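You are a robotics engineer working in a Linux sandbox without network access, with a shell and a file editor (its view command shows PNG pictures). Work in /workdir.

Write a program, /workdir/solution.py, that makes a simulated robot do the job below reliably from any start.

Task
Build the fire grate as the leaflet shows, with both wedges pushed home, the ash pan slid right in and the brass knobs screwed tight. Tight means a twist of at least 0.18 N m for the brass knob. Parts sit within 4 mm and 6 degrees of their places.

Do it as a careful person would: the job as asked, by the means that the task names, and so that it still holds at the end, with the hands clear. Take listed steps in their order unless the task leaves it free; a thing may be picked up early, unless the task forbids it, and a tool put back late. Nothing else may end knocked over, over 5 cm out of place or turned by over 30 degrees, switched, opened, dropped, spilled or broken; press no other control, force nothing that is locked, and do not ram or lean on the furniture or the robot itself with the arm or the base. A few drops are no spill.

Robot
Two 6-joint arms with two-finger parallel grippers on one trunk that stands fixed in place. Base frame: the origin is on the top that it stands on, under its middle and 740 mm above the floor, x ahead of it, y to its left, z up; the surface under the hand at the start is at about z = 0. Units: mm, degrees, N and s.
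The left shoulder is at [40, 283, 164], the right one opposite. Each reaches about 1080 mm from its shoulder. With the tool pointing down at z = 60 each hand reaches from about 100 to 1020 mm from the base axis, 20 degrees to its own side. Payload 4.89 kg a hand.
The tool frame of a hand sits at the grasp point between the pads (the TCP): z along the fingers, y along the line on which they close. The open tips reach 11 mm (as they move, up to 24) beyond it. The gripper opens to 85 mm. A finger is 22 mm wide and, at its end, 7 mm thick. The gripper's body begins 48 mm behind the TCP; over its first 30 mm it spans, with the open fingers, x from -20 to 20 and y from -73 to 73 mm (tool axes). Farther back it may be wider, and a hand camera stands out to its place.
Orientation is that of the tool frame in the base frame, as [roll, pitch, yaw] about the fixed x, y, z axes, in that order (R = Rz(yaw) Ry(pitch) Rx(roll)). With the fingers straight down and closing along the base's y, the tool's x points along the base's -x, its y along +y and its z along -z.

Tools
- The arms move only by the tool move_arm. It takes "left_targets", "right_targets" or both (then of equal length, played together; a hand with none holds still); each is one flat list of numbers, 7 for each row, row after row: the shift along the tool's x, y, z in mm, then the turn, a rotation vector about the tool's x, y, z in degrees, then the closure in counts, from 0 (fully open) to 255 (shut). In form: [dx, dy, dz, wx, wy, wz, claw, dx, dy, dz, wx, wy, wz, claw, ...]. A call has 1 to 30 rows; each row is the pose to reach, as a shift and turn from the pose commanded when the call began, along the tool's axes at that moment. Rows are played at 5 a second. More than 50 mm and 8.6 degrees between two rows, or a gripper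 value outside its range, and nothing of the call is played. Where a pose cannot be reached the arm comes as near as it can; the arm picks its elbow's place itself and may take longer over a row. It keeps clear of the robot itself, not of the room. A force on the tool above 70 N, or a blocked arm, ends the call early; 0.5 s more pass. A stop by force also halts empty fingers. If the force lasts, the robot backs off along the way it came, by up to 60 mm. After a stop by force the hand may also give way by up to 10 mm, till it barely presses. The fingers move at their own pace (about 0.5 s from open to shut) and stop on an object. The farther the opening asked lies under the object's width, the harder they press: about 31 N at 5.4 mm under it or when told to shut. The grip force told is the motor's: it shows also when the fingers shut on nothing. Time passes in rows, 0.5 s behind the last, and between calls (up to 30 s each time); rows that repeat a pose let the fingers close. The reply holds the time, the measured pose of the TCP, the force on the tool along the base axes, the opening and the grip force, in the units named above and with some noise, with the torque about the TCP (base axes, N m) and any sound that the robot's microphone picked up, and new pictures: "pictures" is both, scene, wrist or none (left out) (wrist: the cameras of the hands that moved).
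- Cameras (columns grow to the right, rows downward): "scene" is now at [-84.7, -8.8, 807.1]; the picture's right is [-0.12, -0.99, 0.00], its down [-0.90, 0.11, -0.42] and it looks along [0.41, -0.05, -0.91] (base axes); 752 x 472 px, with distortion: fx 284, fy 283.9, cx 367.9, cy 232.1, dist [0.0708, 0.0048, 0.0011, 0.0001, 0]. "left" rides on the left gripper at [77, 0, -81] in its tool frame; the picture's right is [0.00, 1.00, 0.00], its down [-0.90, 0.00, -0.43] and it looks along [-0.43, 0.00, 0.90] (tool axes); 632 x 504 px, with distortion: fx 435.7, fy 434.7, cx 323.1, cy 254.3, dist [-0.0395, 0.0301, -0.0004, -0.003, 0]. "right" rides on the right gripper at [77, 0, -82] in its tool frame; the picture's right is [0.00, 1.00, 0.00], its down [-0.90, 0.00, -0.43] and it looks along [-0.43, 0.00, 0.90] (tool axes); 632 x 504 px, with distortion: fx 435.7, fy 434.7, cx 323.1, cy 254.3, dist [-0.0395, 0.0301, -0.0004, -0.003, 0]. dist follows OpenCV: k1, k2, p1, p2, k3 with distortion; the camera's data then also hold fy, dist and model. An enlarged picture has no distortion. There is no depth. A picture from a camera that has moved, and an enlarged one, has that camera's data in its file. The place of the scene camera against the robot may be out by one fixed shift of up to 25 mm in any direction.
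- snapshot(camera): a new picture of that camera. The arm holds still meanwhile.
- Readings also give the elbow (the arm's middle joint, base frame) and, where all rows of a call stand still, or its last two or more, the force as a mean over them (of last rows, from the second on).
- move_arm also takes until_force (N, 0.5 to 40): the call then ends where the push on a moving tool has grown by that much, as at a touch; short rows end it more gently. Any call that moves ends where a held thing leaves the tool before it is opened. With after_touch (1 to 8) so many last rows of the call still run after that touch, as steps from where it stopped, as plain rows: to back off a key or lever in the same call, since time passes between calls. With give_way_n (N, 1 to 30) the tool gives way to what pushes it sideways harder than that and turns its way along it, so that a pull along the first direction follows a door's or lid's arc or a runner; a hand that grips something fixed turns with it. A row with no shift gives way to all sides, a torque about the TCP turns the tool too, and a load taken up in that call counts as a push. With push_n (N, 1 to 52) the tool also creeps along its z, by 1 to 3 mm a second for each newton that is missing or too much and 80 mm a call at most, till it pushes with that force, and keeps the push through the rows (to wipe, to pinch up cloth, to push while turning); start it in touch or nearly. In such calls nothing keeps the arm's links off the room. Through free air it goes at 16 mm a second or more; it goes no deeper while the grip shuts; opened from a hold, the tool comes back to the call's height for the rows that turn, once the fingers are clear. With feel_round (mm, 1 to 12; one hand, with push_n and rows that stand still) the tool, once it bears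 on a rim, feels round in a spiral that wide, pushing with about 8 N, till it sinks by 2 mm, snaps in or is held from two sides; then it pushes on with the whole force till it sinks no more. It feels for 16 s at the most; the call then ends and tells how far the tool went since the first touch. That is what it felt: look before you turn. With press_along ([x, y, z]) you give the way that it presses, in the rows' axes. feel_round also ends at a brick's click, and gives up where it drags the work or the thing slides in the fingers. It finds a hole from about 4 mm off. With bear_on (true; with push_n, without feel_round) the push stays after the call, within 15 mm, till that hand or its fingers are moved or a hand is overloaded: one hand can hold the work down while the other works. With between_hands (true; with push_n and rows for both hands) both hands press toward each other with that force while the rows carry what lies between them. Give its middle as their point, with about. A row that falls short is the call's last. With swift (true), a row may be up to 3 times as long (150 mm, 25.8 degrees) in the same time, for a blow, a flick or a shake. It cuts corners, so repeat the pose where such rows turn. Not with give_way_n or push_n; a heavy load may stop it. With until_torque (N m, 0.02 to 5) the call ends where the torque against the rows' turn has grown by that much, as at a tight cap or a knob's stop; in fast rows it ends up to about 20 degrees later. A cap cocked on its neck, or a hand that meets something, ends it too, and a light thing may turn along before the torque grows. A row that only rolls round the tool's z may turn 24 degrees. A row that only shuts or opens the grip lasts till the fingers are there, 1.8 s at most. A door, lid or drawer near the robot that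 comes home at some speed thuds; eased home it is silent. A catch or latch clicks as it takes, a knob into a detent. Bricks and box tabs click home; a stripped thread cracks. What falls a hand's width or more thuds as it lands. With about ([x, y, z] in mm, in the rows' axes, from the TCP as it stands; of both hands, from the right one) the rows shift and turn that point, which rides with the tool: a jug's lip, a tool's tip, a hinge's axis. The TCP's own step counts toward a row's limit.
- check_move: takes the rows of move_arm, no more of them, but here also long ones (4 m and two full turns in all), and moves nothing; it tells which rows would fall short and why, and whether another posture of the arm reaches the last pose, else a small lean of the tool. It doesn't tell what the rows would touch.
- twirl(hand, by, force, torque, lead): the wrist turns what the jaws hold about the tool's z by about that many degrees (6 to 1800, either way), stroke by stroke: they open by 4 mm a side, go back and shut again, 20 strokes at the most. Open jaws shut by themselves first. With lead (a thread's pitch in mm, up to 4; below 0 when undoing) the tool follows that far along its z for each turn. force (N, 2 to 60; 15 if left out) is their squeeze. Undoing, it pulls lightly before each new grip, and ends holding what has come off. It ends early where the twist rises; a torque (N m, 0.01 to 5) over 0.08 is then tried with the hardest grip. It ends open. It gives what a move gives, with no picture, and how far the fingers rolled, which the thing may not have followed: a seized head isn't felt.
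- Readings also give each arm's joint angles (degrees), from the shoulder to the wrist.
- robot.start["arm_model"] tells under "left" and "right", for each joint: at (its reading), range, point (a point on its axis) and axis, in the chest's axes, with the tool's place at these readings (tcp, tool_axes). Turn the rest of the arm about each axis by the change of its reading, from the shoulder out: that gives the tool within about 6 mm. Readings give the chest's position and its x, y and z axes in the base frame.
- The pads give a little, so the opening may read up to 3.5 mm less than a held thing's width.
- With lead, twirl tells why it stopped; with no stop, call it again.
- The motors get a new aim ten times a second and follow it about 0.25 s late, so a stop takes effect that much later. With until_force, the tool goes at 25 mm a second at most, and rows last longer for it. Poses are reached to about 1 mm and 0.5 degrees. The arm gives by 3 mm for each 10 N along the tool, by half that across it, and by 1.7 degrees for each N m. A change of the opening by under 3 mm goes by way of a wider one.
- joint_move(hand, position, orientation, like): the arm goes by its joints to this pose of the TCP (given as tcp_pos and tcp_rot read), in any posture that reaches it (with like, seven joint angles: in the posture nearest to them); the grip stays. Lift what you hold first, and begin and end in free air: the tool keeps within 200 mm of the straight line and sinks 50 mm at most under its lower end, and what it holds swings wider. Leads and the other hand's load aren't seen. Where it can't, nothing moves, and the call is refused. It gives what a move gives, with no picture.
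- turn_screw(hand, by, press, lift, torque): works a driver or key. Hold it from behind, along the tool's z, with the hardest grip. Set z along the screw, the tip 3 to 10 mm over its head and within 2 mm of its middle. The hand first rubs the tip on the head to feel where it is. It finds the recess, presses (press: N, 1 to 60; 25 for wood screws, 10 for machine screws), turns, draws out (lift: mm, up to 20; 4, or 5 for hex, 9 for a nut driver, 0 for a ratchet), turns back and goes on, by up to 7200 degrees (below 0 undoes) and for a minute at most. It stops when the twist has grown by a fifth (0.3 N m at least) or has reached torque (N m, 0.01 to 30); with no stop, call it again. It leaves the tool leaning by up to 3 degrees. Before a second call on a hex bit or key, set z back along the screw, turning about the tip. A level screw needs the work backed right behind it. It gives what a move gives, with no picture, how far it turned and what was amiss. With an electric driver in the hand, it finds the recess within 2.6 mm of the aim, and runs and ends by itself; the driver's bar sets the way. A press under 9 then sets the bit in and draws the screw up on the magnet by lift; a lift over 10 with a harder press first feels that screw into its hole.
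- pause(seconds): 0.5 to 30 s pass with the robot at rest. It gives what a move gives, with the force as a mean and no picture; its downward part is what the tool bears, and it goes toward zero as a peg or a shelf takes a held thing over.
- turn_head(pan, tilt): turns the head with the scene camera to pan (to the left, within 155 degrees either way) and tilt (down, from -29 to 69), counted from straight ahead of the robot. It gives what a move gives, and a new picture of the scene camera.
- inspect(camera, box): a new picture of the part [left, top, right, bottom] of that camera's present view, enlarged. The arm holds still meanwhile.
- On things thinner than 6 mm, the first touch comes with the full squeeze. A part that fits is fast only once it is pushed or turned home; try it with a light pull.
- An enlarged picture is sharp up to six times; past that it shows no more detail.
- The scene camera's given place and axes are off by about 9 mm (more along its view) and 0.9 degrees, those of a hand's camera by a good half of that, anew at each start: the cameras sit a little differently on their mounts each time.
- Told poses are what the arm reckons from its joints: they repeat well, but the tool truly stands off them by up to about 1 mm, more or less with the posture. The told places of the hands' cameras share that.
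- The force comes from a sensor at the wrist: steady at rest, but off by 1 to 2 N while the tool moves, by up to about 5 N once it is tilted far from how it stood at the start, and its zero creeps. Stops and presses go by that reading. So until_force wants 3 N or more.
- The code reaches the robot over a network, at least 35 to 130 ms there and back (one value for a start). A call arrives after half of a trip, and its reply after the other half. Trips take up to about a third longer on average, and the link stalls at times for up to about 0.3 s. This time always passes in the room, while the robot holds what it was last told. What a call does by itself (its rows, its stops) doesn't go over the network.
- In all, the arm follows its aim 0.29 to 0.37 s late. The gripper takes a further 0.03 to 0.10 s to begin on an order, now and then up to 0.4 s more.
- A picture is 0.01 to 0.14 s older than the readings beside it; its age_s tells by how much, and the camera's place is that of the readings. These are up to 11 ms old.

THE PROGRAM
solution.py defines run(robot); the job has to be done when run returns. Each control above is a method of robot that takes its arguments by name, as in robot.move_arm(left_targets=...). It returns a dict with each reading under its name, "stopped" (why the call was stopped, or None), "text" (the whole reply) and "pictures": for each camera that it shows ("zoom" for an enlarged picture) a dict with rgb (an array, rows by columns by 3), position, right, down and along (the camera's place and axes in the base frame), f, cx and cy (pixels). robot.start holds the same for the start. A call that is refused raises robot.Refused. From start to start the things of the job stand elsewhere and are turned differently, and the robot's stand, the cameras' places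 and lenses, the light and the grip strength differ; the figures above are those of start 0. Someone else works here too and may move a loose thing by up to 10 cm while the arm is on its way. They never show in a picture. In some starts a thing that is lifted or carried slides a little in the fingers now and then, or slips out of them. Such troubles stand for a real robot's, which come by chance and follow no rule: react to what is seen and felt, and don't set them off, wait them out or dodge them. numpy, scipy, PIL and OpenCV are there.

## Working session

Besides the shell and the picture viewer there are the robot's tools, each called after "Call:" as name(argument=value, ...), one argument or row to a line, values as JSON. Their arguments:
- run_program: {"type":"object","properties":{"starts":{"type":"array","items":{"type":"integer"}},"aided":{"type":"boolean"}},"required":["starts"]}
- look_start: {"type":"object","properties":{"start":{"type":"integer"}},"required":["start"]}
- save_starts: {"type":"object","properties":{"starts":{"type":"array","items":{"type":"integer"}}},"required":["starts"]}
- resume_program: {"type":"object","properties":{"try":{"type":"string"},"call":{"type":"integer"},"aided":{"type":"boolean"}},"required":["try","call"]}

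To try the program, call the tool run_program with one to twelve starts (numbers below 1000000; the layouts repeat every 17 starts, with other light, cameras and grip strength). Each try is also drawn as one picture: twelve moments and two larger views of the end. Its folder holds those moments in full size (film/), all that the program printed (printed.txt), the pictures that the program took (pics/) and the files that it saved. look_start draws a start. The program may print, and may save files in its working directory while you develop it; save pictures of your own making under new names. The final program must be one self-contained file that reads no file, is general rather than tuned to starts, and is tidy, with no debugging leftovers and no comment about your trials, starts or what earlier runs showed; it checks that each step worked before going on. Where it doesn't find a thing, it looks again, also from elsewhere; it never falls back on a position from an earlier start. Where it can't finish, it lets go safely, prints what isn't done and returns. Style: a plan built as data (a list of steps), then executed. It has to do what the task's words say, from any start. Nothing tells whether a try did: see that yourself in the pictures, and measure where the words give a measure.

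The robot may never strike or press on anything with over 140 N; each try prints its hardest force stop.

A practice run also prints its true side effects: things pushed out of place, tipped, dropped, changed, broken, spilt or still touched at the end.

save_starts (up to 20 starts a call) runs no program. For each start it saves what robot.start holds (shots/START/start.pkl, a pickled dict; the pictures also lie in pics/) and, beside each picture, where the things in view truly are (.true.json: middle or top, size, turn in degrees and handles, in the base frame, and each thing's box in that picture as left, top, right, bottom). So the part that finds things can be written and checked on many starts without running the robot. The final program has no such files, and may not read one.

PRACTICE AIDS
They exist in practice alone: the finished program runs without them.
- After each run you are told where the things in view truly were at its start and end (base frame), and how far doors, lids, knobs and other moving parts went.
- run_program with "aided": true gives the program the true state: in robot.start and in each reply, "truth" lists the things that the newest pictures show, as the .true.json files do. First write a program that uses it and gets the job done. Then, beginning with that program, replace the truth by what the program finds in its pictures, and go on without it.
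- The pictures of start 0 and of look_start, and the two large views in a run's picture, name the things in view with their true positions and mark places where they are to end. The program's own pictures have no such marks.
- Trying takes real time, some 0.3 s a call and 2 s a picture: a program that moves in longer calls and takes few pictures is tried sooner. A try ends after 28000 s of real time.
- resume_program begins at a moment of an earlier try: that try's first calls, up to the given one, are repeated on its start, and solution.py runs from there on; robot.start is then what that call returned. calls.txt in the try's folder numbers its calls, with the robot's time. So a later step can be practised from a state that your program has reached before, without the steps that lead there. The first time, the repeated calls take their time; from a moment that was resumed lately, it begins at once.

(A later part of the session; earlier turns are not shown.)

```bash
cd /workdir && cat src/j_job.py
```

```text
# ---------------------------------------------------------------------------
# Building the grate
# ---------------------------------------------------------------------------

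# For each kind of part: how far above its place it can first touch, and the turns that leave it the same.
ENTRY = {"bar": 9, "keeper": 29, "fireback": 42, "post": 38, "plain rail": 67, "twisted rail": 21, "knob": 10}
ALIKE = {"bar": 180, "keeper": 180, "fireback": 180, "post": 90, "plain rail": 180, "twisted rail": 180, "knob": 30}
# How far off its place a part may look, and how far short of it one may be that is in but not yet home.
LEEWAY = (5.0, 5.0, 2.8)
SHORT = {"wedge": (-22, 0, 0), "pan": (0, -75, 0), "knob": (0, 0, 5)}
PECKS = ((0, 0), (0, 0), (1.2, 0), (-1.2, 0), (0, 1.2), (0, -1.2))
WEDGE_PECKS = (0, 0.9, -0.9, 1.8, -1.8)
WEDGE_BITE = 3.2
THREAD, THREAD_PITCH, TIGHT = 6.2, 1.0, 0.3
PAN_HANDLE_END = 106.8
MOST_ATTEMPTS = 8


class Job(Handler):
    def __init__(self, robot, plan):
        super().__init__(robot)
        self.plan, self.done, self.watcher = plan, {}, None
        self.haunts += [Body(step.kind, step.goal, self.frame) for step in plan if not step.finishing]

    # What is where

    def occupant(self, step):
        """The part that sits in a step's place, or None."""
        alike, short = ALIKE.get(step.kind, 360), np.array(SHORT.get(step.kind, (0, 0, 0)))
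        for part in self.parts(step.kind):
            L, corners = inv(self.frame.T @ step.goal) @ part.T, part.shape.corners
            off = carry(L @ turn(Z, -alike * round(heading(L[:3, 0]) / alike)), corners) - corners
            if part.on not in self.arms and np.all(np.abs(off - short / 2) < LEEWAY + 0.6 * np.abs(short)):
                return part
        return None

    def undone(self):
        return [step for step in self.plan if self.done.get(step.name) not in self.bodies]

    def loose(self, kind=None):
        fitted = [self.occupant(step) for step in self.plan]
        return [part for part in self.parts(kind) if part not in fitted]

    def strays(self):
        """The loose parts that lie in the frame or against it or another part, the topmost first."""
        found = [part for part in self.loose()
                 if np.all(np.abs(carry(inv(self.frame.T), part.middle)[:2]) < (SIDE, SLOT))
                 or any(separation(part, other, 2) < 2 for other in (self.frame, *self.parts()) if other is not part)]
        return sorted(found, key=lambda part: -part.middle[2])

    # Measuring at the frame

    def watch(self, arm, point, tools):
        """Has the other hand look at a point from the side, clear of these poses of the working hand."""
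        across = heading(tools[0][:3, 1])
        bearings = [across + angle for angle in (30, -30, 150, -150)]
        twirled = [tools[-1] @ turn(Z, yaw) for yaw in range(45, 360, 45) if self.current.kind == "knob"]
        postures = [arm.posture(T) for T in (*tools, *twirled, tools[-1] @ shift(z=-RETREAT))]
        found = self.aim_camera(arm.other, point, bearings, 35, 280 + self.current.shape.radius / 2, postures)
        self.watcher = arm.other if found else None

    def dismiss_watcher(self):
        watcher, self.watcher = self.watcher, None
        if watcher:
            any(self.reach(watcher, stand.gripper.T) for stand in self.stands_clear_of(watcher, [watcher.other.posture()]))

    def close_views(self, arm, part):
        """Pictures of a part over or on the frame, with the frame fitted to them."""
        width, before = 220 + 1.6 * part.shape.radius, self.frame.T
        views = [self.snap(arm), self.zoom(part.middle, width)]
        views += [self.zoom(part.middle, width, self.watcher)] if self.watcher else []
        self.frame.local = flat(*before[:2, 3], heading(before[:3, 0]))
        scan(sights_of(views, [self.frame], self.bodies), sliding(self.frame, 8, 3), 2)
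        sights = sights_of(views, [self.frame], self.bodies)
        adjust(sights, [Slack(self.frame, (3, 3, 0.7, 0.1, 0.1, 1.5)),
                        *(Slack(view, (1.5, 1.5, 1.5, 0.05, 0.05, 0.1)) for view in views[1:])])
        print('     frame', untwist(inv(before) @ self.frame.T), [round(support([s]), 2) for s in sights], *[untwist(v.local)[:3] for v in views[1:]])  #DBG
        if support(sights) < 0.5:
            self.frame.local = before
            raise Trouble("the frame is not where it was")
        return views

    def measure_seat(self, arm, step, part):
        """Looks how a part sits, and returns its offset from its place."""
        views, fits, short = self.close_views(arm, part), [], np.abs(SHORT.get(part.kind, (0, 0, 0)))
        scan(sights_of(views, [part], self.bodies), Slack(part, (*short / 2, 0, 0, 0)), 2)
        L, rises = inv(step.goal) @ part.local, short[2] > 0
        for seated in (False, True):
            part.local = step.goal @ (flat(*L[:2, 3], heading(L[:3, 0]), rises * L[2, 3]) if seated else L)
            sights = sights_of(views, [part], self.bodies)
            adjust(sights, [Slack(part, (2, 2, 2 * rises, 0, 0, 1)) if seated else floating(part, 2, 1)], (4, 2.5, 1.5, 1))
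            fits.append((support(sights) + 0.07 * seated, seated, part.local))
        share, _, part.local = max(fits)
        self.note('seat', views, [part, self.frame], [round(f[0], 2) for f in fits], untwist(inv(self.frame.T @ step.goal) @ part.T))  #DBG
        if share < 0.55 or self.occupant(step) is not part:
            raise Trouble(f"the {part.kind} is not seen in its place")
        return carry(inv(self.frame.T @ step.goal), part.T[:3, 3])

    def lean_of_posts(self, views, goal):
        """How a rail or a knob has to be shifted and turned, in the frame's axes, to meet the tops of the posts."""
        posts = sorted((post for post in self.parts("post") if post.on is self.frame), key=lambda post: post.local[0, 3])
        for post in posts:
            adjust(sights_of(views, [post], self.bodies), [Slack(post, (0.1, 0.1, 0.3, 0.3, 0.3, 2), shift(z=20))])
        left, right = (carry(post.local, 125 * Z)[:2] for post in posts)
        x, y = left + (right - left) * (goal[0, 3] + SIDE) / (2 * SIDE)
        return flat(x, y, heading(right - left)) @ shift(*-goal[:2, 3])

    def line_up(self, arm, way):
        """Looks, and returns the tool's poses for the held part's way, which is given in the frame's axes."""
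        part = arm.held
        views = self.close_views(arm, part)
        self.measure_grip(arm, views)
        if part.kind in ("plain rail", "twisted rail", "knob"):
            lean = self.lean_of_posts(views, way[-1])
            print('     lean', (lean @ way[-1] - way[-1])[:2, 3], round(heading(lean[:3, 0]), 2))  #DBG
            way = [lean @ P for P in way]
        tools = [self.frame.T @ P @ inv(part.local) for P in way]
        room = min(self.room_for(arm, [Posture(arm, T, arm.opening)]) for T in stepped(tools, 20))
        eccentric = np.linalg.norm(part.local[:2, 3]) + 25 * np.linalg.norm(part.local[:2, 2])
        if room < -1.5 or part.kind == "knob" and eccentric > 5:
            raise Trouble(f"the {part.kind} has slid too far in the fingers")
        if any(ball_gap(arm.posture(T).whole, arm.other.posture().whole) < OTHER_ARM_MARGIN
               for T in (*tools, tools[-1] @ shift(z=-RETREAT))):
            self.dismiss_watcher()
        return tools

    # Bringing parts

    def fetch(self, kind, ways):
        """Brings a part to the start of one of the ways (in the frame's axes). Returns the arm and that way."""
        for again in range(5):
            strays, parts = self.strays(), self.loose(kind)
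            if not parts:
                raise Trouble(f"no {kind} was found")
            if strays and strays[0].kind != kind and self.shift_aside(strays[0]):
                continue
            placed = [Way([self.frame.T @ P for P in way.poses], way.cost) for way in ways]
            move = (self.pick_up([part for part in strays if part in parts], placed, pass_upright=again)
                    or self.pick_up(parts, placed, pass_upright=again))
            if move:
                arm, tools = move.arm, [P @ move.grasp.hold for P in move.way.poses]
                self.travel(arm, tools[0], [arm.posture(T) for T in tools])
                self.watch(arm, (move.part.middle + carry(move.way.poses[-1], move.part.shape.middle)) / 2, tools)
                return arm, [inv(self.frame.T) @ P for P in move.way.poses]
            beside = [other for other in self.loose() if other not in parts and separation(parts[0], other, 50) < 50]
            if not any(self.shift_aside(part) for part in parts + beside * bool(again)) and again:
                break
        self.failed.clear()
        raise Trouble(f"no hand can bring the {kind} to its place")

    def lower(self, step, short):
        """Fetches a part and lowers it until it rests, at most `short` above its place. Returns the arm."""
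        heights = ENTRY[step.kind] + 22, ENTRY[step.kind] + 5, 0
        arm, way = self.fetch(step.kind, [Way([raised(step.goal @ turn(Z, yaw), height) for height in heights],
                                              yaw * (step.kind == "fireback") / 60)
                                          for yaw in range(0, 360, ALIKE[step.kind])])
        for peck in PECKS:
            above, entry, home = self.line_up(arm, [shift(*peck) @ P for P in way])
            self.follow(arm, [raised(entry, 10), entry], pace=0.4)
            if not self.touch(arm, raised(entry, -10), 7, step=2):
                self.touch(arm, raised(home, -3), 7, step=4)
            self.say(arm, 'in', untwist(inv(home) @ arm.T))  #DBG
            if arm.T[2, 3] - home[2, 3] <= short:
                return arm
            self.follow(arm, [raised(arm.aim, above[2, 3] - arm.aim[2, 3])], pace=0.3)
        raise Trouble(f"the {step.kind} does not go in")

    def creep(self, arm, direction, distance):
        """Pushes in small steps until the hand has gone that far or meets a firm stop. True at a stop."""
        start, force = arm.T[:3, 3], arm.force
        if distance > 5 and self.touch(arm, pose((distance - 3) * direction) @ arm.aim, 8):
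            return True
        for _ in range(20):
            firm = (force - arm.force) @ direction > 4
            if firm or (arm.T[:3, 3] - start) @ direction > distance - 0.45:
                self.say(arm, 'crept', round(distance, 1), round((arm.T[:3, 3] - start) @ direction, 1), firm)  #DBG
                return firm
            self.play(arm, [pose(0.4 * direction) @ arm.aim] * 2)
        return False

    def reach_over(self, step):
        """Brings a hand over the part that is in a step's place, with the other one watching. Returns the move."""
        part = self.occupant(step)
        move = self.choose([part], [Way([raised(part.T, 60), part.T], 0)])
        if move is None:
            raise Trouble(f"no hand can get at the {part.kind}")
        self.hover(move)
        self.watch(move.arm, part.middle, [part.T @ move.grasp.take])
        return move

    def twirl(self, arm, degrees):
        """Screws a knob on by so many degrees at most. True if it came tight."""
        reply = self.call("twirl", hand=arm.hand, by=degrees, force=20, torque=TIGHT, lead=THREAD_PITCH)
        arm.aim = arm.T
        return "torque asked for" in reply["text"]

    # The kinds of step

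    def set_in(self, step):
        arm = self.lower(step, 2.0)
        self.let_go(arm, self.frame)
        self.measure_seat(arm, step, self.current)

    def start_wedge(self, step):
        stages = ((-36, 25), (-36, 1.8), (-18, 1.8), (-10, 0.6), (WEDGE_BITE, 0.6))
        arm, way = self.fetch("wedge", [Way([step.goal @ shift(x, 0, z) for x, z in stages], 0)])
        for aside in WEDGE_PECKS:
            above, entry, *inside, home = self.line_up(arm, [shift(y=aside) @ P for P in way])
            self.follow(arm, [raised(entry, 10), entry], pace=0.4)
            if not any(self.touch(arm, tool, 6) for tool in inside):
                break
            self.say(arm, 'wedge caught', aside)  #DBG
            self.follow(arm, [entry, above], pace=0.2)
        else:
            raise Trouble("the wedge does not go in")
        inward = (self.frame.T @ step.goal)[:3, 0]
        self.creep(arm, inward, (home - arm.T)[:3, 3] @ inward - 0.2)
        self.let_go(arm, self.frame)
        self.measure_seat(arm, step, self.current)

    def push_wedge(self, step):
        """Brings a wedge to where its taper takes up the play in the lug."""
        move, firm = self.reach_over(step), False
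        inward = (self.frame.T @ step.goal)[:3, 0]
        for _ in range(6):
            short = WEDGE_BITE - self.measure_seat(move.arm, step, move.part)[0]
            if -0.6 < short < (5 if firm else 0.6):
                return
            self.grip(move)
            firm = self.creep(move.arm, np.sign(short) * inward, abs(short))
            self.let_go(move.arm, self.frame)
        raise Trouble("the wedge does not come to rest in its place")

    def pan_way(self, tilt):
        """The pan's way in, by its rear bottom edge; a tilt lifts the handle over what stands before the frame."""
        lean = 24 * math.sin(math.radians(tilt))
        stages = ((-88 - lean, 80, tilt), (-88 - lean, 26, tilt), (-56 - lean, 9, tilt), (-54, 3, tilt),
                  (-32, 2, min(tilt, 13)), (-10, 2, min(tilt, 3)), (25, 1, 0))
        return Way([shift(0, y, z) @ turn(X, -angle) @ shift(0, -60) for y, z, angle in stages], 0)

    def clear_lane(self):
        """Chooses the pan's way and moves loose parts out of it."""
        options, movable = [], [part for part in self.loose() if part.kind not in TOPPLING]
        for tilt in (0, 8, 16, 22, 28, 34, 40):
            lane = [Body("pan", self.frame.T @ P) for P in stepped(self.pan_way(tilt).poses, 15)]
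            inside = [body for body in self.bodies if self.frame not in (body, body.on) and body.kind != "pan"
                      and min(separation(pan, body, 6) for pan in lane) < (6 if body in movable else 4)]
            options.append((tilt / 8 + sum(3 if body in movable else 100 for body in inside), tilt, inside, lane))
        _, tilt, inside, lane = min(options, key=lambda option: option[0])
        if any(self.shift_aside(body, lane) for body in inside if body in movable):
            return self.clear_lane()
        return self.pan_way(tilt)

    def start_pan(self, step):
        arm, way = self.fetch("pan", [self.clear_lane()])
        tools = self.line_up(arm, way)
        self.follow(arm, tools[:1], pace=0.4)
        for done, tool in enumerate(tools[1:]):
            if self.touch(arm, tool, 8, step=5) and gap(arm.T, tool)[0] > 3:
                self.say(arm, 'pan stop', done, untwist(inv(tool) @ arm.T))  #DBG
                self.follow(arm, tools[done::-1], pace=0.2)
                raise Trouble("the pan met something on its way in")
        self.let_go(arm, self.frame)
        self.measure_seat(arm, step, self.current)

    def push_pan(self, step):
        """Pushes the pan against its stop, with shut fingers at its handle."""
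        self.current = pan = self.occupant(step)
        short, options = -carry(inv(self.frame.T @ step.goal), pan.T[:3, 3])[1], []
        handle = pose(carry(pan.T, -PAN_HANDLE_END * Y) * (1, 1, 0), self.frame.T[:3, :3])
        for arm, lean, yaw in product(self.arms, (0, 15, -15, 30), (90, -90)):
            tool = shift(0, -PAD, 6 + abs(lean) / 6) @ turn(X, lean) @ flat(0, 0, yaw, finger_reach(0)) @ DOWN
            tools = [handle @ shift(y=-7) @ tool @ shift(z=-RETREAT), *(handle @ shift(y=y) @ tool for y in (-7, short))]
            room = self.room_for(arm, [Posture(arm, T, 0) for T in stepped(tools, 15)], pan)
            options.append((abs(lean) / 10 + math.dist(arm.T[:3, 3], pan.middle) / 200 + gap(arm.T, tools[0])[1] / 100
                            - room + 100 * (room <= 0), arm, tools))
        _, arm, (above, behind, home) = min(options, key=lambda option: option[0])
        self.set_jaws(arm, 0)
        self.travel(arm, above, [arm.posture(behind), arm.posture(home)])
        self.watch(arm, pan.middle, [above, home, behind])
        if not self.touch(arm, behind, 6, step=5):
            self.touch(arm, pose(6 * handle[:3, 1]) @ home, 8, step=2)
        self.say(arm, 'pan home', untwist(inv(home) @ arm.T))  #DBG
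        pan.put(self.frame.T @ step.goal @ shift(y=min(0, (arm.T - home)[:3, 3] @ handle[:3, 1])), self.frame)
        self.follow(arm, [behind, above], pace=0.6)
        self.open_wide(arm)
        if self.measure_seat(arm, step, pan)[1] < -1.5:
            raise Trouble("the pan stopped short")

    def start_knob(self, step):
        arm = self.lower(step, THREAD + 1.3)
        self.twirl(arm, 540)
        self.let_go(arm, self.frame)
        self.current.local = raised(step.goal, self.current.local[2, 3] - step.goal[2, 3])
        self.measure_seat(arm, step, self.current)

    def tighten_knob(self, step):
        """Screws a knob down until the twist says twice running that it is tight."""
        move = self.reach_over(step)
        arm, knob = move.arm, move.part
        knob.put(pose(carry(self.frame.T @ step.goal, self.measure_seat(arm, step, knob)))
                 @ turn(Z, heading(knob.T[:3, 0])), self.frame)
        self.grip(move)
        tight = any(self.twirl(arm, 1200) and self.twirl(arm, 60) for _ in range(5))
        self.let_go(arm, self.frame)
        knob.local = step.goal
        if self.measure_seat(arm, step, knob)[2] > 1.5 or not tight:
            raise Trouble("the knob is not tight")

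    # Working through the plan

    def perform(self, step):
        if step.finishing or not self.occupant(step):
            step.action(self, step)
        self.done[step.name] = self.occupant(step)
        self.dismiss_watcher()

    def review(self, spot):
        """Frees the hands, and brings what is known about the things around a spot up to date."""
        self.watcher = None
        self.free_hands()
        self.take_stock(spot)
        loose = self.loose()
        for part in self.parts():
            part.put(part.T, None if part in loose else self.frame)
        self.done = {name: part for name, part in self.done.items() if part not in loose}

    def attempt(self, action, *arguments):
        """Does something, and returns whether it went as planned."""
        try:
            action(*arguments)
        except Exception as fault:
            print("Trouble:", fault)
            self.blame(fault)  #DBG
            return False
        return True

    def carry_out(self):
        attempts, calm = Counter(), True
        while self.undone():
            if self.checkpoint(self.undone()[0], calm): return  #DBG
            calm = calm or self.attempt(self.review, self.current.middle)
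            step = self.undone()[0]
            attempts[step.name] += 1
            if attempts[step.name] > MOST_ATTEMPTS:
                return
            calm = calm and self.attempt(self.perform, step)
            if not self.undone():
                calm = self.attempt(self.review, self.frame.middle)


# `goal` is a part's place in the frame's axes. A finishing step works on the part that is already there.
Step = namedtuple("Step", "name kind goal action finishing", defaults=[False])


def in_and_home(name, kind, goal, start, finish):
    return [Step(f"{name} in", kind, goal, start), Step(f"{name} home", kind, goal, finish, finishing=True)]


PLAN = [
    *(Step(f"bar {n + 4}", "bar", flat(NOTCH * n, 0, 90, 43), Job.set_in) for n in (-3, 3, -2, 2, -1, 1, 0)),
    Step("keeper", "keeper", shift(z=57.7), Job.set_in),
    *in_and_home("left wedge", "wedge", flat(-147, 0, 0, 65.8), Job.start_wedge, Job.push_wedge),
    *in_and_home("right wedge", "wedge", flat(147, 0, 180, 65.8), Job.start_wedge, Job.push_wedge),
    Step("fireback", "fireback", shift(0, SLOT, 40), Job.set_in),
    *in_and_home("ash pan", "pan", shift(0, 12), Job.start_pan, Job.push_pan),
    Step("left post", "post", shift(-SIDE, FRONT, 18), Job.set_in),
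    Step("right post", "post", shift(SIDE, FRONT, 18), Job.set_in),
    Step("plain rail", "plain rail", shift(0, FRONT, 80), Job.set_in),
    Step("twisted rail", "twisted rail", shift(0, FRONT, 126), Job.set_in),
    *in_and_home("left knob", "knob", shift(-SIDE, FRONT, 138), Job.start_knob, Job.tighten_knob),
    *in_and_home("right knob", "knob", shift(SIDE, FRONT, 138), Job.start_knob, Job.tighten_knob),
]


def run(robot):
    job = Job(robot, PLAN)
    if job.attempt(job.survey):
        job.carry_out()
    if not job.attempt(job.free_hands):
        job.attempt(job.free_hands)
    undone = [step.name for step in job.undone()]
    print("Not done: " + ", ".join(undone) if undone else "The grate is built.")
```

```bash
cd /workdir && cat src/h_plan.py src/i_hands.py
```

```text
# ---------------------------------------------------------------------------
# Choosing a hand and a grasp
# ---------------------------------------------------------------------------

# A place to pinch a part: the fingers close along the y of `at`, and their tips go `depth` beyond it.
Pinch = namedtuple("Pinch", "at width depth cost")
# `take` and `hold` are the tool's pose in the part's axes before and after the fingers have closed.
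# A part is only fitted with a steady grasp.
Grasp = namedtuple("Grasp", "take hold width steady cost")
# The poses of a part on its way to somewhere, the first of them in free air.
Way = namedtuple("Way", "poses cost")
Move = namedtuple("Move", "part arm grasp opening lift way cost")

ENDWISE, EDGEWISE = turn(Z, 90), turn(X, 90)


def pinches(width, depth, places, facing=np.eye(4)):
    return [Pinch(shift(x, y, z) @ facing, width, depth, cost) for x, y, z, cost in places]


def along(offsets, z, per_mm, cost=0.0):
    return [(x, 0, z, cost + per_mm * abs(x)) for x in sorted({s * x for x in offsets for s in (-1, 1)})]


PINCHES = {
    "bar": (pinches(11.8, 6, along((0, 12, 23, 34, 45), 10, 0.03)) + pinches(11.8, 12, along((71,), 30, 0.07))
            + pinches(11.8, 1, along((0, 23), 10, 0.03, 1.5))),
    "keeper": pinches(22.6, 4, along((0, 15.5, 31, 46.5), 4, 0.08)),
    "wedge": pinches(13.4, 6, [(-2, 0, 9, 0)]),
    "fireback": pinches(5, 10, along((0, 20), 64, 0.08)) + pinches(5, 0, along((0, 20), 64, 0.08, 1.5)),
    "pan": pinches(14, 10, [(0, -73.3, 14, 0)], ENDWISE),
    "post": pinches(11.6, 14, [(0, 0, 88, 0)]) + pinches(11.6, 14, [(0, 0, 88, 0)], ENDWISE),
    "plain rail": pinches(11.4, 5, along((0, 15.5, 46.5), 6, 0.08)),
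    "twisted rail": pinches(11, 6, along((0, 15, 30), 6, 0.08)),
    "knob": [Pinch(flat(0, 0, yaw, 20.4), 28, depth, cost) for yaw in range(0, 180, 30) for depth, cost in ((12, 0), (7, 2))],
}
# Pinches that only serve to get a part out of an awkward place or pose.
MAKESHIFTS = {
    "bar": pinches(14.6, 5, along((33, 45), 7.3, 0.05), EDGEWISE) + pinches(9.6, 5, along((0, 14), 9.8, 0, 2), EDGEWISE),
    "keeper": pinches(22.6, 4, along((75, 100), 4, 0.08)) + pinches(8, 8, along((0, 35), 4, 0), EDGEWISE),
    "wedge": pinches(5.2, 4, [(30, 0, 4.5, 1)]) + pinches(10.7, 4, [(30, 0, 5.3, 1)], EDGEWISE),
    "fireback": pinches(77, 4, along((99,), 38.4, 0), EDGEWISE),
    "post": [Pinch(flat(0, 0, yaw, z), width, 5, cost) for yaw in (0, 90)
             for z, width, cost in ((40, 11.6, 1), (75, 11.6, 1), (14, 11.6, 3), (121, 5.8, 4))],
    "plain rail": pinches(11.4, 5, along((77.5, 95), 6, 0.08)) + pinches(10.5, 5, along((0, 35), 5.8, 0), EDGEWISE),
    "twisted rail": pinches(8.2, 6, along((73, 95), 6, 0.05)) + pinches(11, 6, along((0, 30), 6, 0), EDGEWISE),
    "knob": [Pinch(flat(0, 0, yaw, -4), 17.8, 7, 0) for yaw in range(0, 180, 30)],
}
PITCHES = sorted(range(-165, 181, 15), key=abs)
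ROLLS = {"bar": (0, -10, 10, -20, 20), **dict.fromkeys(("keeper", "wedge", "post", "plain rail", "twisted rail"), (0, -15, 15, -28, 28))}
ROLLING = ("post", "knob")
HELD_SQUARELY = ("knob", "twisted rail")
PAD = 11.0
APPROACH, RETREAT = 75, 80
# How far a part is lifted straight up, and then back along the fingers.
LIFTS = ((30, 30), (30, 10), (85, 10))


def grasps(part):
    """The ways to take hold of a part as it lies, the best first."""
    spin = turn(Z, heading(part.T[2]) if part.kind in ROLLING and abs(part.T[2, 2]) < 0.9 else 0)
    T, found, proper = part.T @ spin, [], PINCHES[part.kind]
    for (index, pinch), pitch, roll in product(enumerate(proper + MAKESHIFTS.get(part.kind, [])), PITCHES,
                                               ROLLS.get(part.kind, (0,))):
        square = pinch.at @ turn(Y, pitch)
        slope, cant, upright, height = (T @ square)[2]
        lean = math.degrees(math.acos(np.clip(upright, -1, 1)))
        if lean < 50:
            height -= 1.5 + (pinch.width / 2 + 11) * abs(cant + math.sin(math.radians(roll)))
            edge = PAD * (np.clip(height / (pinch.depth * upright + PAD * abs(slope)), 0.2, 1) if lean > 25 else 1)
            depth = min(pinch.depth, (height - edge * abs(slope)) / upright)
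            cost = pinch.cost + 0.05 * lean + 0.25 * abs(roll) + 0.3 * (pinch.depth - depth)
            steady = index < len(proper) and (roll == 0 or part.kind == "bar")
            steady &= pitch == 0 or part.kind not in HELD_SQUARELY
            for flip in (0, 180) if depth > -2 else ():
                tool = flat(np.sign(slope) * (PAD - edge), 0, flip, finger_reach(pinch.width) - depth) @ DOWN
                found.append(Grasp(spin @ square @ turn(X, roll) @ tool, square @ tool, pinch.width, steady, cost))
    return sorted(found, key=lambda grasp: grasp.cost)


def second_grasps(kind, hold, width):
    """The good grasps that are left for the other hand while one holds a part."""
    fingers = gripper(hold, width + 10)
    for grasp in free_grasps(kind):
        if -0.8 < hold[:3, 2] @ grasp.take[:3, 2] < 0.5 and all(
                separation(gripper(grasp.take @ shift(z=-back), grasp.width + play), fingers, 5) > 4.5
                for back, play in ((0, 0), (0, 22), (25, 22), (APPROACH, 22))):
            yield grasp


@lru_cache(maxsize=None)
def free_grasps(kind):
    return [grasp for grasp in grasps(Body(kind, shift(z=100))) if grasp.steady and grasp.cost < 2.4]


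def lifting(tool, lift):
    return [raised(tool, lift[0]), raised(tool, lift[0]) @ shift(z=-lift[1])]


def stepped(poses, step):
    """The poses, with others between them at about the given spacing."""
    shares = [np.arange(0, 1, step / (gap(A, B)[0] + 1)) for A, B in zip(poses, poses[1:])]
    return [between(A, B, share) for A, B, each in zip(poses, poses[1:], shares) for share in each] + [poses[-1]]


class Planner(Bench):
    def __init__(self, robot):
        super().__init__(robot)
        self.failed = []

    def room_for(self, arm, postures, part=None):
        room = 10.0
        for posture in postures:
            room = self.clearance(posture, arm.other.base, [part], room) if room > 0 else room
        return room

    def weigh(self, part, arm, grasp, ways):
        """The best move with this hand and grasp, or None. Without any ways, the part is only lifted."""
        tool, width, load = part.T @ grasp.take, grasp.width, (part.kind, inv(grasp.hold))
        failures = [gap(T, tool) for other, T in self.failed if other is arm]
        if arm.kinematics.joints(tool) is None or sum(distance < 60 for distance, _ in failures) > 1:
            return None
        if separation(gripper(part.T @ grasp.hold, width + 2), part, 1) < 0:
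            return None
        for play in (22, 14, 9, 5):
            taking = [Posture(arm, tool @ shift(z=-back), width + play) for back in (0, 12, 25, 50, APPROACH)]
            room = self.room_for(arm, taking, part)
            if room > play / 4:
                break
        if room < 0.7 or separation(taking[0].gripper, part, 1) < 0:
            return None
        for lift in LIFTS:
            lifted = [Posture(arm, T, width, load) for T in lifting(tool, lift)]
            if self.room_for(arm, lifted[1:], part) > 4:
                break
        else:
            return None
        cost = grasp.cost + 2 / room + 5 / play + 3 * sum(sum(failure) < 25 for failure in failures)
        move, best = Move(part, arm, grasp, min(OPEN, width + play), lift, None, cost), None
        for way in ways or [Way([lifted[-1].bodies[1].T], 0)]:
            tools = [P @ grasp.hold for P in way.poses]
            if best and best.cost < cost + way.cost + 0.5 or any(arm.kinematics.joints(T) is None for T in tools):
                continue
            placing = [Posture(arm, tools[-1], width + 6), *(Posture(arm, T, width) for T in stepped(tools, 20)),
                       Posture(arm, tools[0], width, load), Posture(arm, tools[-1] @ shift(z=-RETREAT), width + 6)]
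            room = min(self.room_for(arm, placing, part), 8 * placing[0].gripper.lowest, 8 * taking[0].gripper.lowest)
            stand = room > 0.7 and next(self.stands_clear_of(arm.other, taking + lifted), None)
            if stand and any(self.stands_clear_of(arm.other, placing)):
                stretch = sum(max(0, 50 - p.q[2]) + 3 * max(0, p.q[0] - 50) for p in (taking[0], placing[0]))
                total = (cost + way.cost + 2 / room + 0.05 * stretch + 0.002 * abs(taking[0].q[5] - placing[0].q[5])
                         + 0.004 * (taking[0].q[0] + placing[0].q[0]) + (stand is not arm.other.stands[0]))
                if best is None or total < best.cost:
                    best = move._replace(way=way, cost=total)
        return best

    def choose(self, parts, ways, steady=True):
        """The best move that brings one of the parts along one of the ways, or None."""
        best = None
        for part in parts:
            for grasp, arm in product(grasps(part), self.arms):
                if best and best.cost < grasp.cost + 1.5:
                    break
                move = self.weigh(part, arm, grasp, ways) if grasp.steady or not steady else None
                if move and (best is None or move.cost < best.cost):
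                    best = move
        return best

    # Passing a part from hand to hand

    def meeting_poses(self, giver, hold, take):
        """Poses for a part at which both hands point about equally far down, preferably not over the frame."""
        up, sideways = -unit(hold[:3, 2] + take[:3, 2]), giver.side * unit(take[:3, 2] - hold[:3, 2])
        axes = pose((hold[:3, 3] + take[:3, 3]) / 2, np.c_[np.cross(sideways, up), sideways, up])
        spots = sorted(product((300, 400, 500), (-260, -130, 0, 130, 260), (0, -30, 30), (130, 230)),
                       key=lambda s: s[3] + abs(s[2]) - min(250, math.dist(s[:2], self.frame.middle[:2])))
        return [flat(*spot) @ inv(axes) for spot in spots]

    def meeting(self, part, giver, hold, width, ways):
        """Where a hand can hold out a part, and the other hand's move from there; or None."""
        taker, found, before = giver.other, None, (part.local, part.on)
        for grasp in takewhile(lambda _: not found, second_grasps(part.kind, hold, width)):
            approach = [grasp.take @ shift(z=-back) for back in (0, 25, APPROACH)]
            for T in self.meeting_poses(giver, hold, grasp.take):
                giving = Posture(giver, T @ hold, width, (part.kind, inv(hold)))
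                leaving = Posture(giver, T @ hold @ shift(z=-RETREAT), width + 10)
                if min(self.clearance(p, taker.base, [part]) for p in (giving, leaving)) > 15 and all(
                        self.clearance(p, giving.balls, [part]) > 10 and self.clearance(giving, p.balls, [part]) > 10
                        for p in (Posture(taker, T @ each, grasp.width + 22) for each in approach)):
                    part.put(T)
                    move = self.weigh(part, taker, grasp, ways)
                    found = move and (T, move)
                    break
        part.local, part.on = before
        return found

    def choose_giver(self, parts, ways):
        """A move that lifts one of the parts so that the other hand can take it along one of the ways, or None."""
        for part in parts:
            moves = (self.weigh(part, arm, grasp, []) for grasp in grasps(part)
                     if any(second_grasps(part.kind, grasp.hold, grasp.width)) for arm in self.arms)
            for move in sorted(islice(filter(None, moves), 24), key=lambda move: move.cost):
                if self.meeting(part, move.arm, move.grasp.hold, move.grasp.width, ways):
                    return move
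        return None

    # Setting a part aside

    def free_spots(self, part, shunned=(), upright=True):
        """Ways to set a part down on the bare table, within easy reach; upright, or else as it lies."""
        rest = (np.eye(4) if upright else pose(R=part.T[:3, :3])) @ pose(-part.shape.middle)
        rest = raised(rest, -Body(part.kind, rest).lowest)
        others = [body for body in (*self.bodies, *shunned) if body is not part]
        spots = sorted(product(range(170, 640, 35), range(-490, 491, 35)),
                       key=lambda p: math.hypot(p[0] - 380, 0.6 * p[1]) + 0.3 * math.dist(p, part.middle[:2]))
        ways, taken = [], []
        for spot, yaw in product(spots, (0, 90, 45, 135)):
            trial = Body(part.kind, flat(*spot, yaw) @ rest)
            corners = carry(inv(self.table.T) @ trial.T, trial.shape.corners)
            if (len(taken) < 14 and all(math.dist(spot, other) > 90 or yaw != turned for other, turned in taken)
                    and np.all(np.abs(corners[:, :2]) < self.table.shape.half[:2] - 40)
                    and all(separation(trial, other, 20) >= 20 for other in others)
                    and self.handy(trial, part)):
                taken.append((spot, yaw))
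                for T in (trial.T, flat(*spot, yaw + 180) @ rest):
                    ways.append(Way([raised(T, 60), raised(T, 20), T], 0.1 * len(taken)))
        if not ways:
            raise Trouble(f"there is no free spot for the {part.kind}")
        return ways

    def handy(self, trial, part):
        """Whether a hand could take the part by its best grasp, if it lay as `trial` does."""
        return any(self.room_for(arm, [Posture(arm, trial.T @ grasp.take, grasp.width + 14)], part) > 4
                   for grasp in grasps(trial)[:2] for arm in self.arms)


# ---------------------------------------------------------------------------
# Taking, passing and putting down
# ---------------------------------------------------------------------------

EMPTY = 1.0
# How far a part can roll and yaw between the pads, which flat faces cannot.
WOBBLE = {"twisted rail": (25, 8)}
TOPPLING = ("post", "fireback")


class Handler(Planner):
    def __init__(self, robot):
        super().__init__(robot)
        self.current = self.frame
        self.taken_from = None

    def open_wide(self, arm):
        """Takes the fingers out of the camera's way, if there is room."""
        if arm.jaws < OPEN and self.clearance(Posture(arm, arm.T, OPEN), arm.other.posture().whole) > 3:
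            self.set_jaws(arm, OPEN)

    def hover(self, move):
        part, arm, grasp = move[:3]
        self.tell(move)  #DBG
        self.current, tool = part, part.T @ grasp.take
        lifted = [Posture(arm, T, grasp.width, (part.kind, inv(grasp.hold))) for T in lifting(tool, move.lift)]
        if self.room_for(arm, [Posture(arm, tool @ shift(z=-APPROACH), OPEN)]) < 5:
            self.set_jaws(arm, move.opening)
        self.failed.append((arm, tool))
        self.travel(arm, tool @ shift(z=-APPROACH), [Posture(arm, tool, move.opening), *lifted])

    def refit_part(self, part, views):
        """Corrects the place of a part that lies still."""
        before = part.local
        share = settle(sights_of(views, [part], self.bodies), sliding(part, 3, 5))
        if share < CERTAIN:
            part.local = before
            share = refit(views, [part], self.bodies, 8, 8)
        self.note('look', views, [part], round(share, 2), untwist(inv(before) @ part.local))  #DBG
        if share < BORNE_OUT:
            part.local = before
            if sum(s.matches()[1] for s in sights_of(views, [part], self.bodies)) > 15:
                raise Trouble(f"the {part.kind} is not where it was")

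    def grip(self, move):
        part, arm, grasp = move[:3]
        tool, arm.jaws = part.T @ grasp.take, move.opening
        self.follow(arm, [tool @ shift(z=-42)], pace=0.5)
        self.touch(arm, tool, 6, step=5)
        self.say(arm, 'down', untwist(inv(tool) @ arm.T))  #DBG
        if gap(arm.T, tool)[0] > 2.5:
            raise Trouble(f"the fingers met something on their way to the {part.kind}")
        self.set_jaws(arm, 0)
        if abs(arm.opening - grasp.width) > 4 or arm.opening < EMPTY:
            raise Trouble(f"the fingers closed to {arm.opening:.1f} mm on the {part.kind}")
        self.failed = self.failed[:-1]
        x, _, z = (inv(arm.T) @ tool)[:3, 3]
        part.local, part.on, arm.held = shift(x, 0, z) @ inv(grasp.hold), arm, part

    def take(self, move):
        self.hover(move)
        self.refit_part(move.part, [self.snap(move.arm)])
        self.grip(move)
        self.taken_from = move.part.T
        self.haunts.append(Body(move.part.kind, move.part.T))
        stopped = self.play(move.arm, stepped([move.arm.aim, *lifting(move.arm.aim, move.lift)], 6), until_force=16)["stopped"]
        if stopped:
            raise Trouble(f"the {move.part.kind} did not come up ({stopped})")
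        self.say(move.arm, 'lifted')  #DBG

    def measure_grip(self, arm, views):
        """Measures how the held part sits in the fingers, allowing for a small slide and then for a large one."""
        part, fits, (roll, yaw) = arm.held, [], WOBBLE.get(arm.held.kind, (0, 0))
        before, pads = part.local, inv(part.local) @ shift(z=finger_reach(arm.opening) - 6)
        for doubt, (mm, degrees) in enumerate(((0, 0), (12, 20), (35, 100))):
            if doubt < 2 or max(fits)[0] < 0.7:
                part.local = before
                if doubt:
                    slide = Slack(part, (mm, 0, mm, roll, degrees, yaw), pads)
                    scan(sights_of(views, [part], self.bodies), slide, 2.5 * doubt, 125 * degrees + 500 * roll)
                sights = sights_of(views, [part], self.bodies)
                adjust(sights, [Slack(part, (1, 0.5, 1, 0.5 + roll / 10, 2, 0.5 + yaw / 10), pads)])
                fits.append((support(sights) - 0.05 * doubt, doubt, part.local))
        share, _, part.local = max(fits)
        self.note('grip', views, [part, self.frame], [round(float(f[0]), 2) for f in fits], untwist(inv(pads) @ inv(before) @ part.local @ pads))  #DBG
        if share < 0.52 or arm.opening < EMPTY:
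            part.local = before
            raise Trouble(f"the {part.kind} is not seen in the fingers")

    def release(self, arm):
        arm.held = self.taken_from = None
        self.set_jaws(arm, float(arm.opening) + 7)
        self.follow(arm, [self.withdrawn(arm, RETREAT)], pace=0.7)
        self.open_wide(arm)

    def let_go(self, arm, on=None):
        arm.held.put(arm.held.T, on)
        self.release(arm)

    def put_down(self, arm, place):
        """Carries the held part to a pose in which something bears it, and leaves it there."""
        part, tool = arm.held, place @ inv(arm.held.local)
        self.travel(arm, raised(tool, 55), [arm.posture(tool)])
        self.touch(arm, raised(tool, -4), 6, step=5)
        self.let_go(arm)
        part.put(place)

    def hand_over(self, first, ways):
        """Lifts a part with one hand and takes it with the other. Returns the other hand's move."""
        part, giver, taker = first.part, first.arm, first.arm.other
        self.take(first)
        for _ in range(3):
            meeting = self.meeting(part, giver, inv(part.local), first.grasp.width, ways)
            if not meeting:
                break
            offer, move = meeting
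            self.tell(move)  #DBG
            self.travel(giver, offer @ inv(part.local))
            if not self.reach(taker, offer @ move.grasp.take @ shift(z=-2 * APPROACH)):
                break
            self.measure_grip(giver, [self.snap(giver), self.snap(taker), self.zoom(part.middle, 350)])
            if max(np.divide(gap(part.T @ move.grasp.take, offer @ move.grasp.take), (15, 10))) < 1:
                self.grip(move)
                self.release(giver)
                return move
        raise Trouble(f"the {part.kind} cannot be passed to the other hand")

    def pick_up(self, parts, ways, steady=True, pass_upright=True):
        """Gets one of the parts into a hand that can bring it along one of the ways. Returns the move, or None."""
        move = self.choose(parts, ways, steady)
        if move:
            self.take(move)
            return move
        first = self.choose_giver([part for part in parts if pass_upright or part.T[2, 2] < 0.9], ways)
        return first and self.hand_over(first, ways)

    def shift_aside(self, part, shunned=()):
        """Moves a part to a free spot where it is easy to take, upright if that can be done. False if no hand can."""
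        move = part.kind not in TOPPLING and self.pick_up([part], self.free_spots(part, shunned), steady=False)
        if not move and part.T[2, 2] < 0.9:
            move = self.pick_up([part], self.free_spots(part, shunned, upright=False), steady=False)
        if move:
            self.put_down(move.arm, move.way.poses[-1])
            self.search_around(part.middle)
        return bool(move)

    # After trouble

    def unload(self, arm):
        """Leaves the held part where it rests, or else puts it back, on a free spot or, at worst, straight down."""
        part = arm.held
        self.set_jaws(arm, 0)
        if arm.opening < EMPTY:
            arm.held = None
            return self.lose(part)
        if min(part.lowest, separation(part, self.frame, 9)) > 3:
            places = [self.taken_from] * (self.taken_from is not None) + [w.poses[-1] for w in self.free_spots(part)]
            for place in places:
                down = Posture(arm, place @ inv(part.local), arm.opening + 6)
                above = arm.posture(raised(down.gripper.T, 55))
                if min(self.room_for(arm, [down, above]), down.gripper.lowest + 3) > 0:
                    return self.put_down(arm, place)
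            while not self.touch(arm, raised(arm.aim, -60), 5, step=5) and arm.T[2, 3] > 0:
                pass
        self.let_go(arm)

    def free_hands(self):
        """Leaves both hands empty and parked."""
        for arm in sorted(self.arms, key=lambda arm: arm.held is not None):
            if arm.held:
                self.unload(arm)
            elif arm.T[2, 3] < 70 or self.clearance(arm.posture(), arm.other.posture().whole) < 12:
                self.set_jaws(arm, max(arm.jaws, float(arm.opening) + 7 * (arm.jaws == 0)))
                self.touch(arm, self.withdrawn(arm, 60), 12, step=5)
        for arm in sorted(self.arms, key=lambda arm: -arm.T[2, 3]):
            self.park(arm)
            self.open_wide(arm)
```

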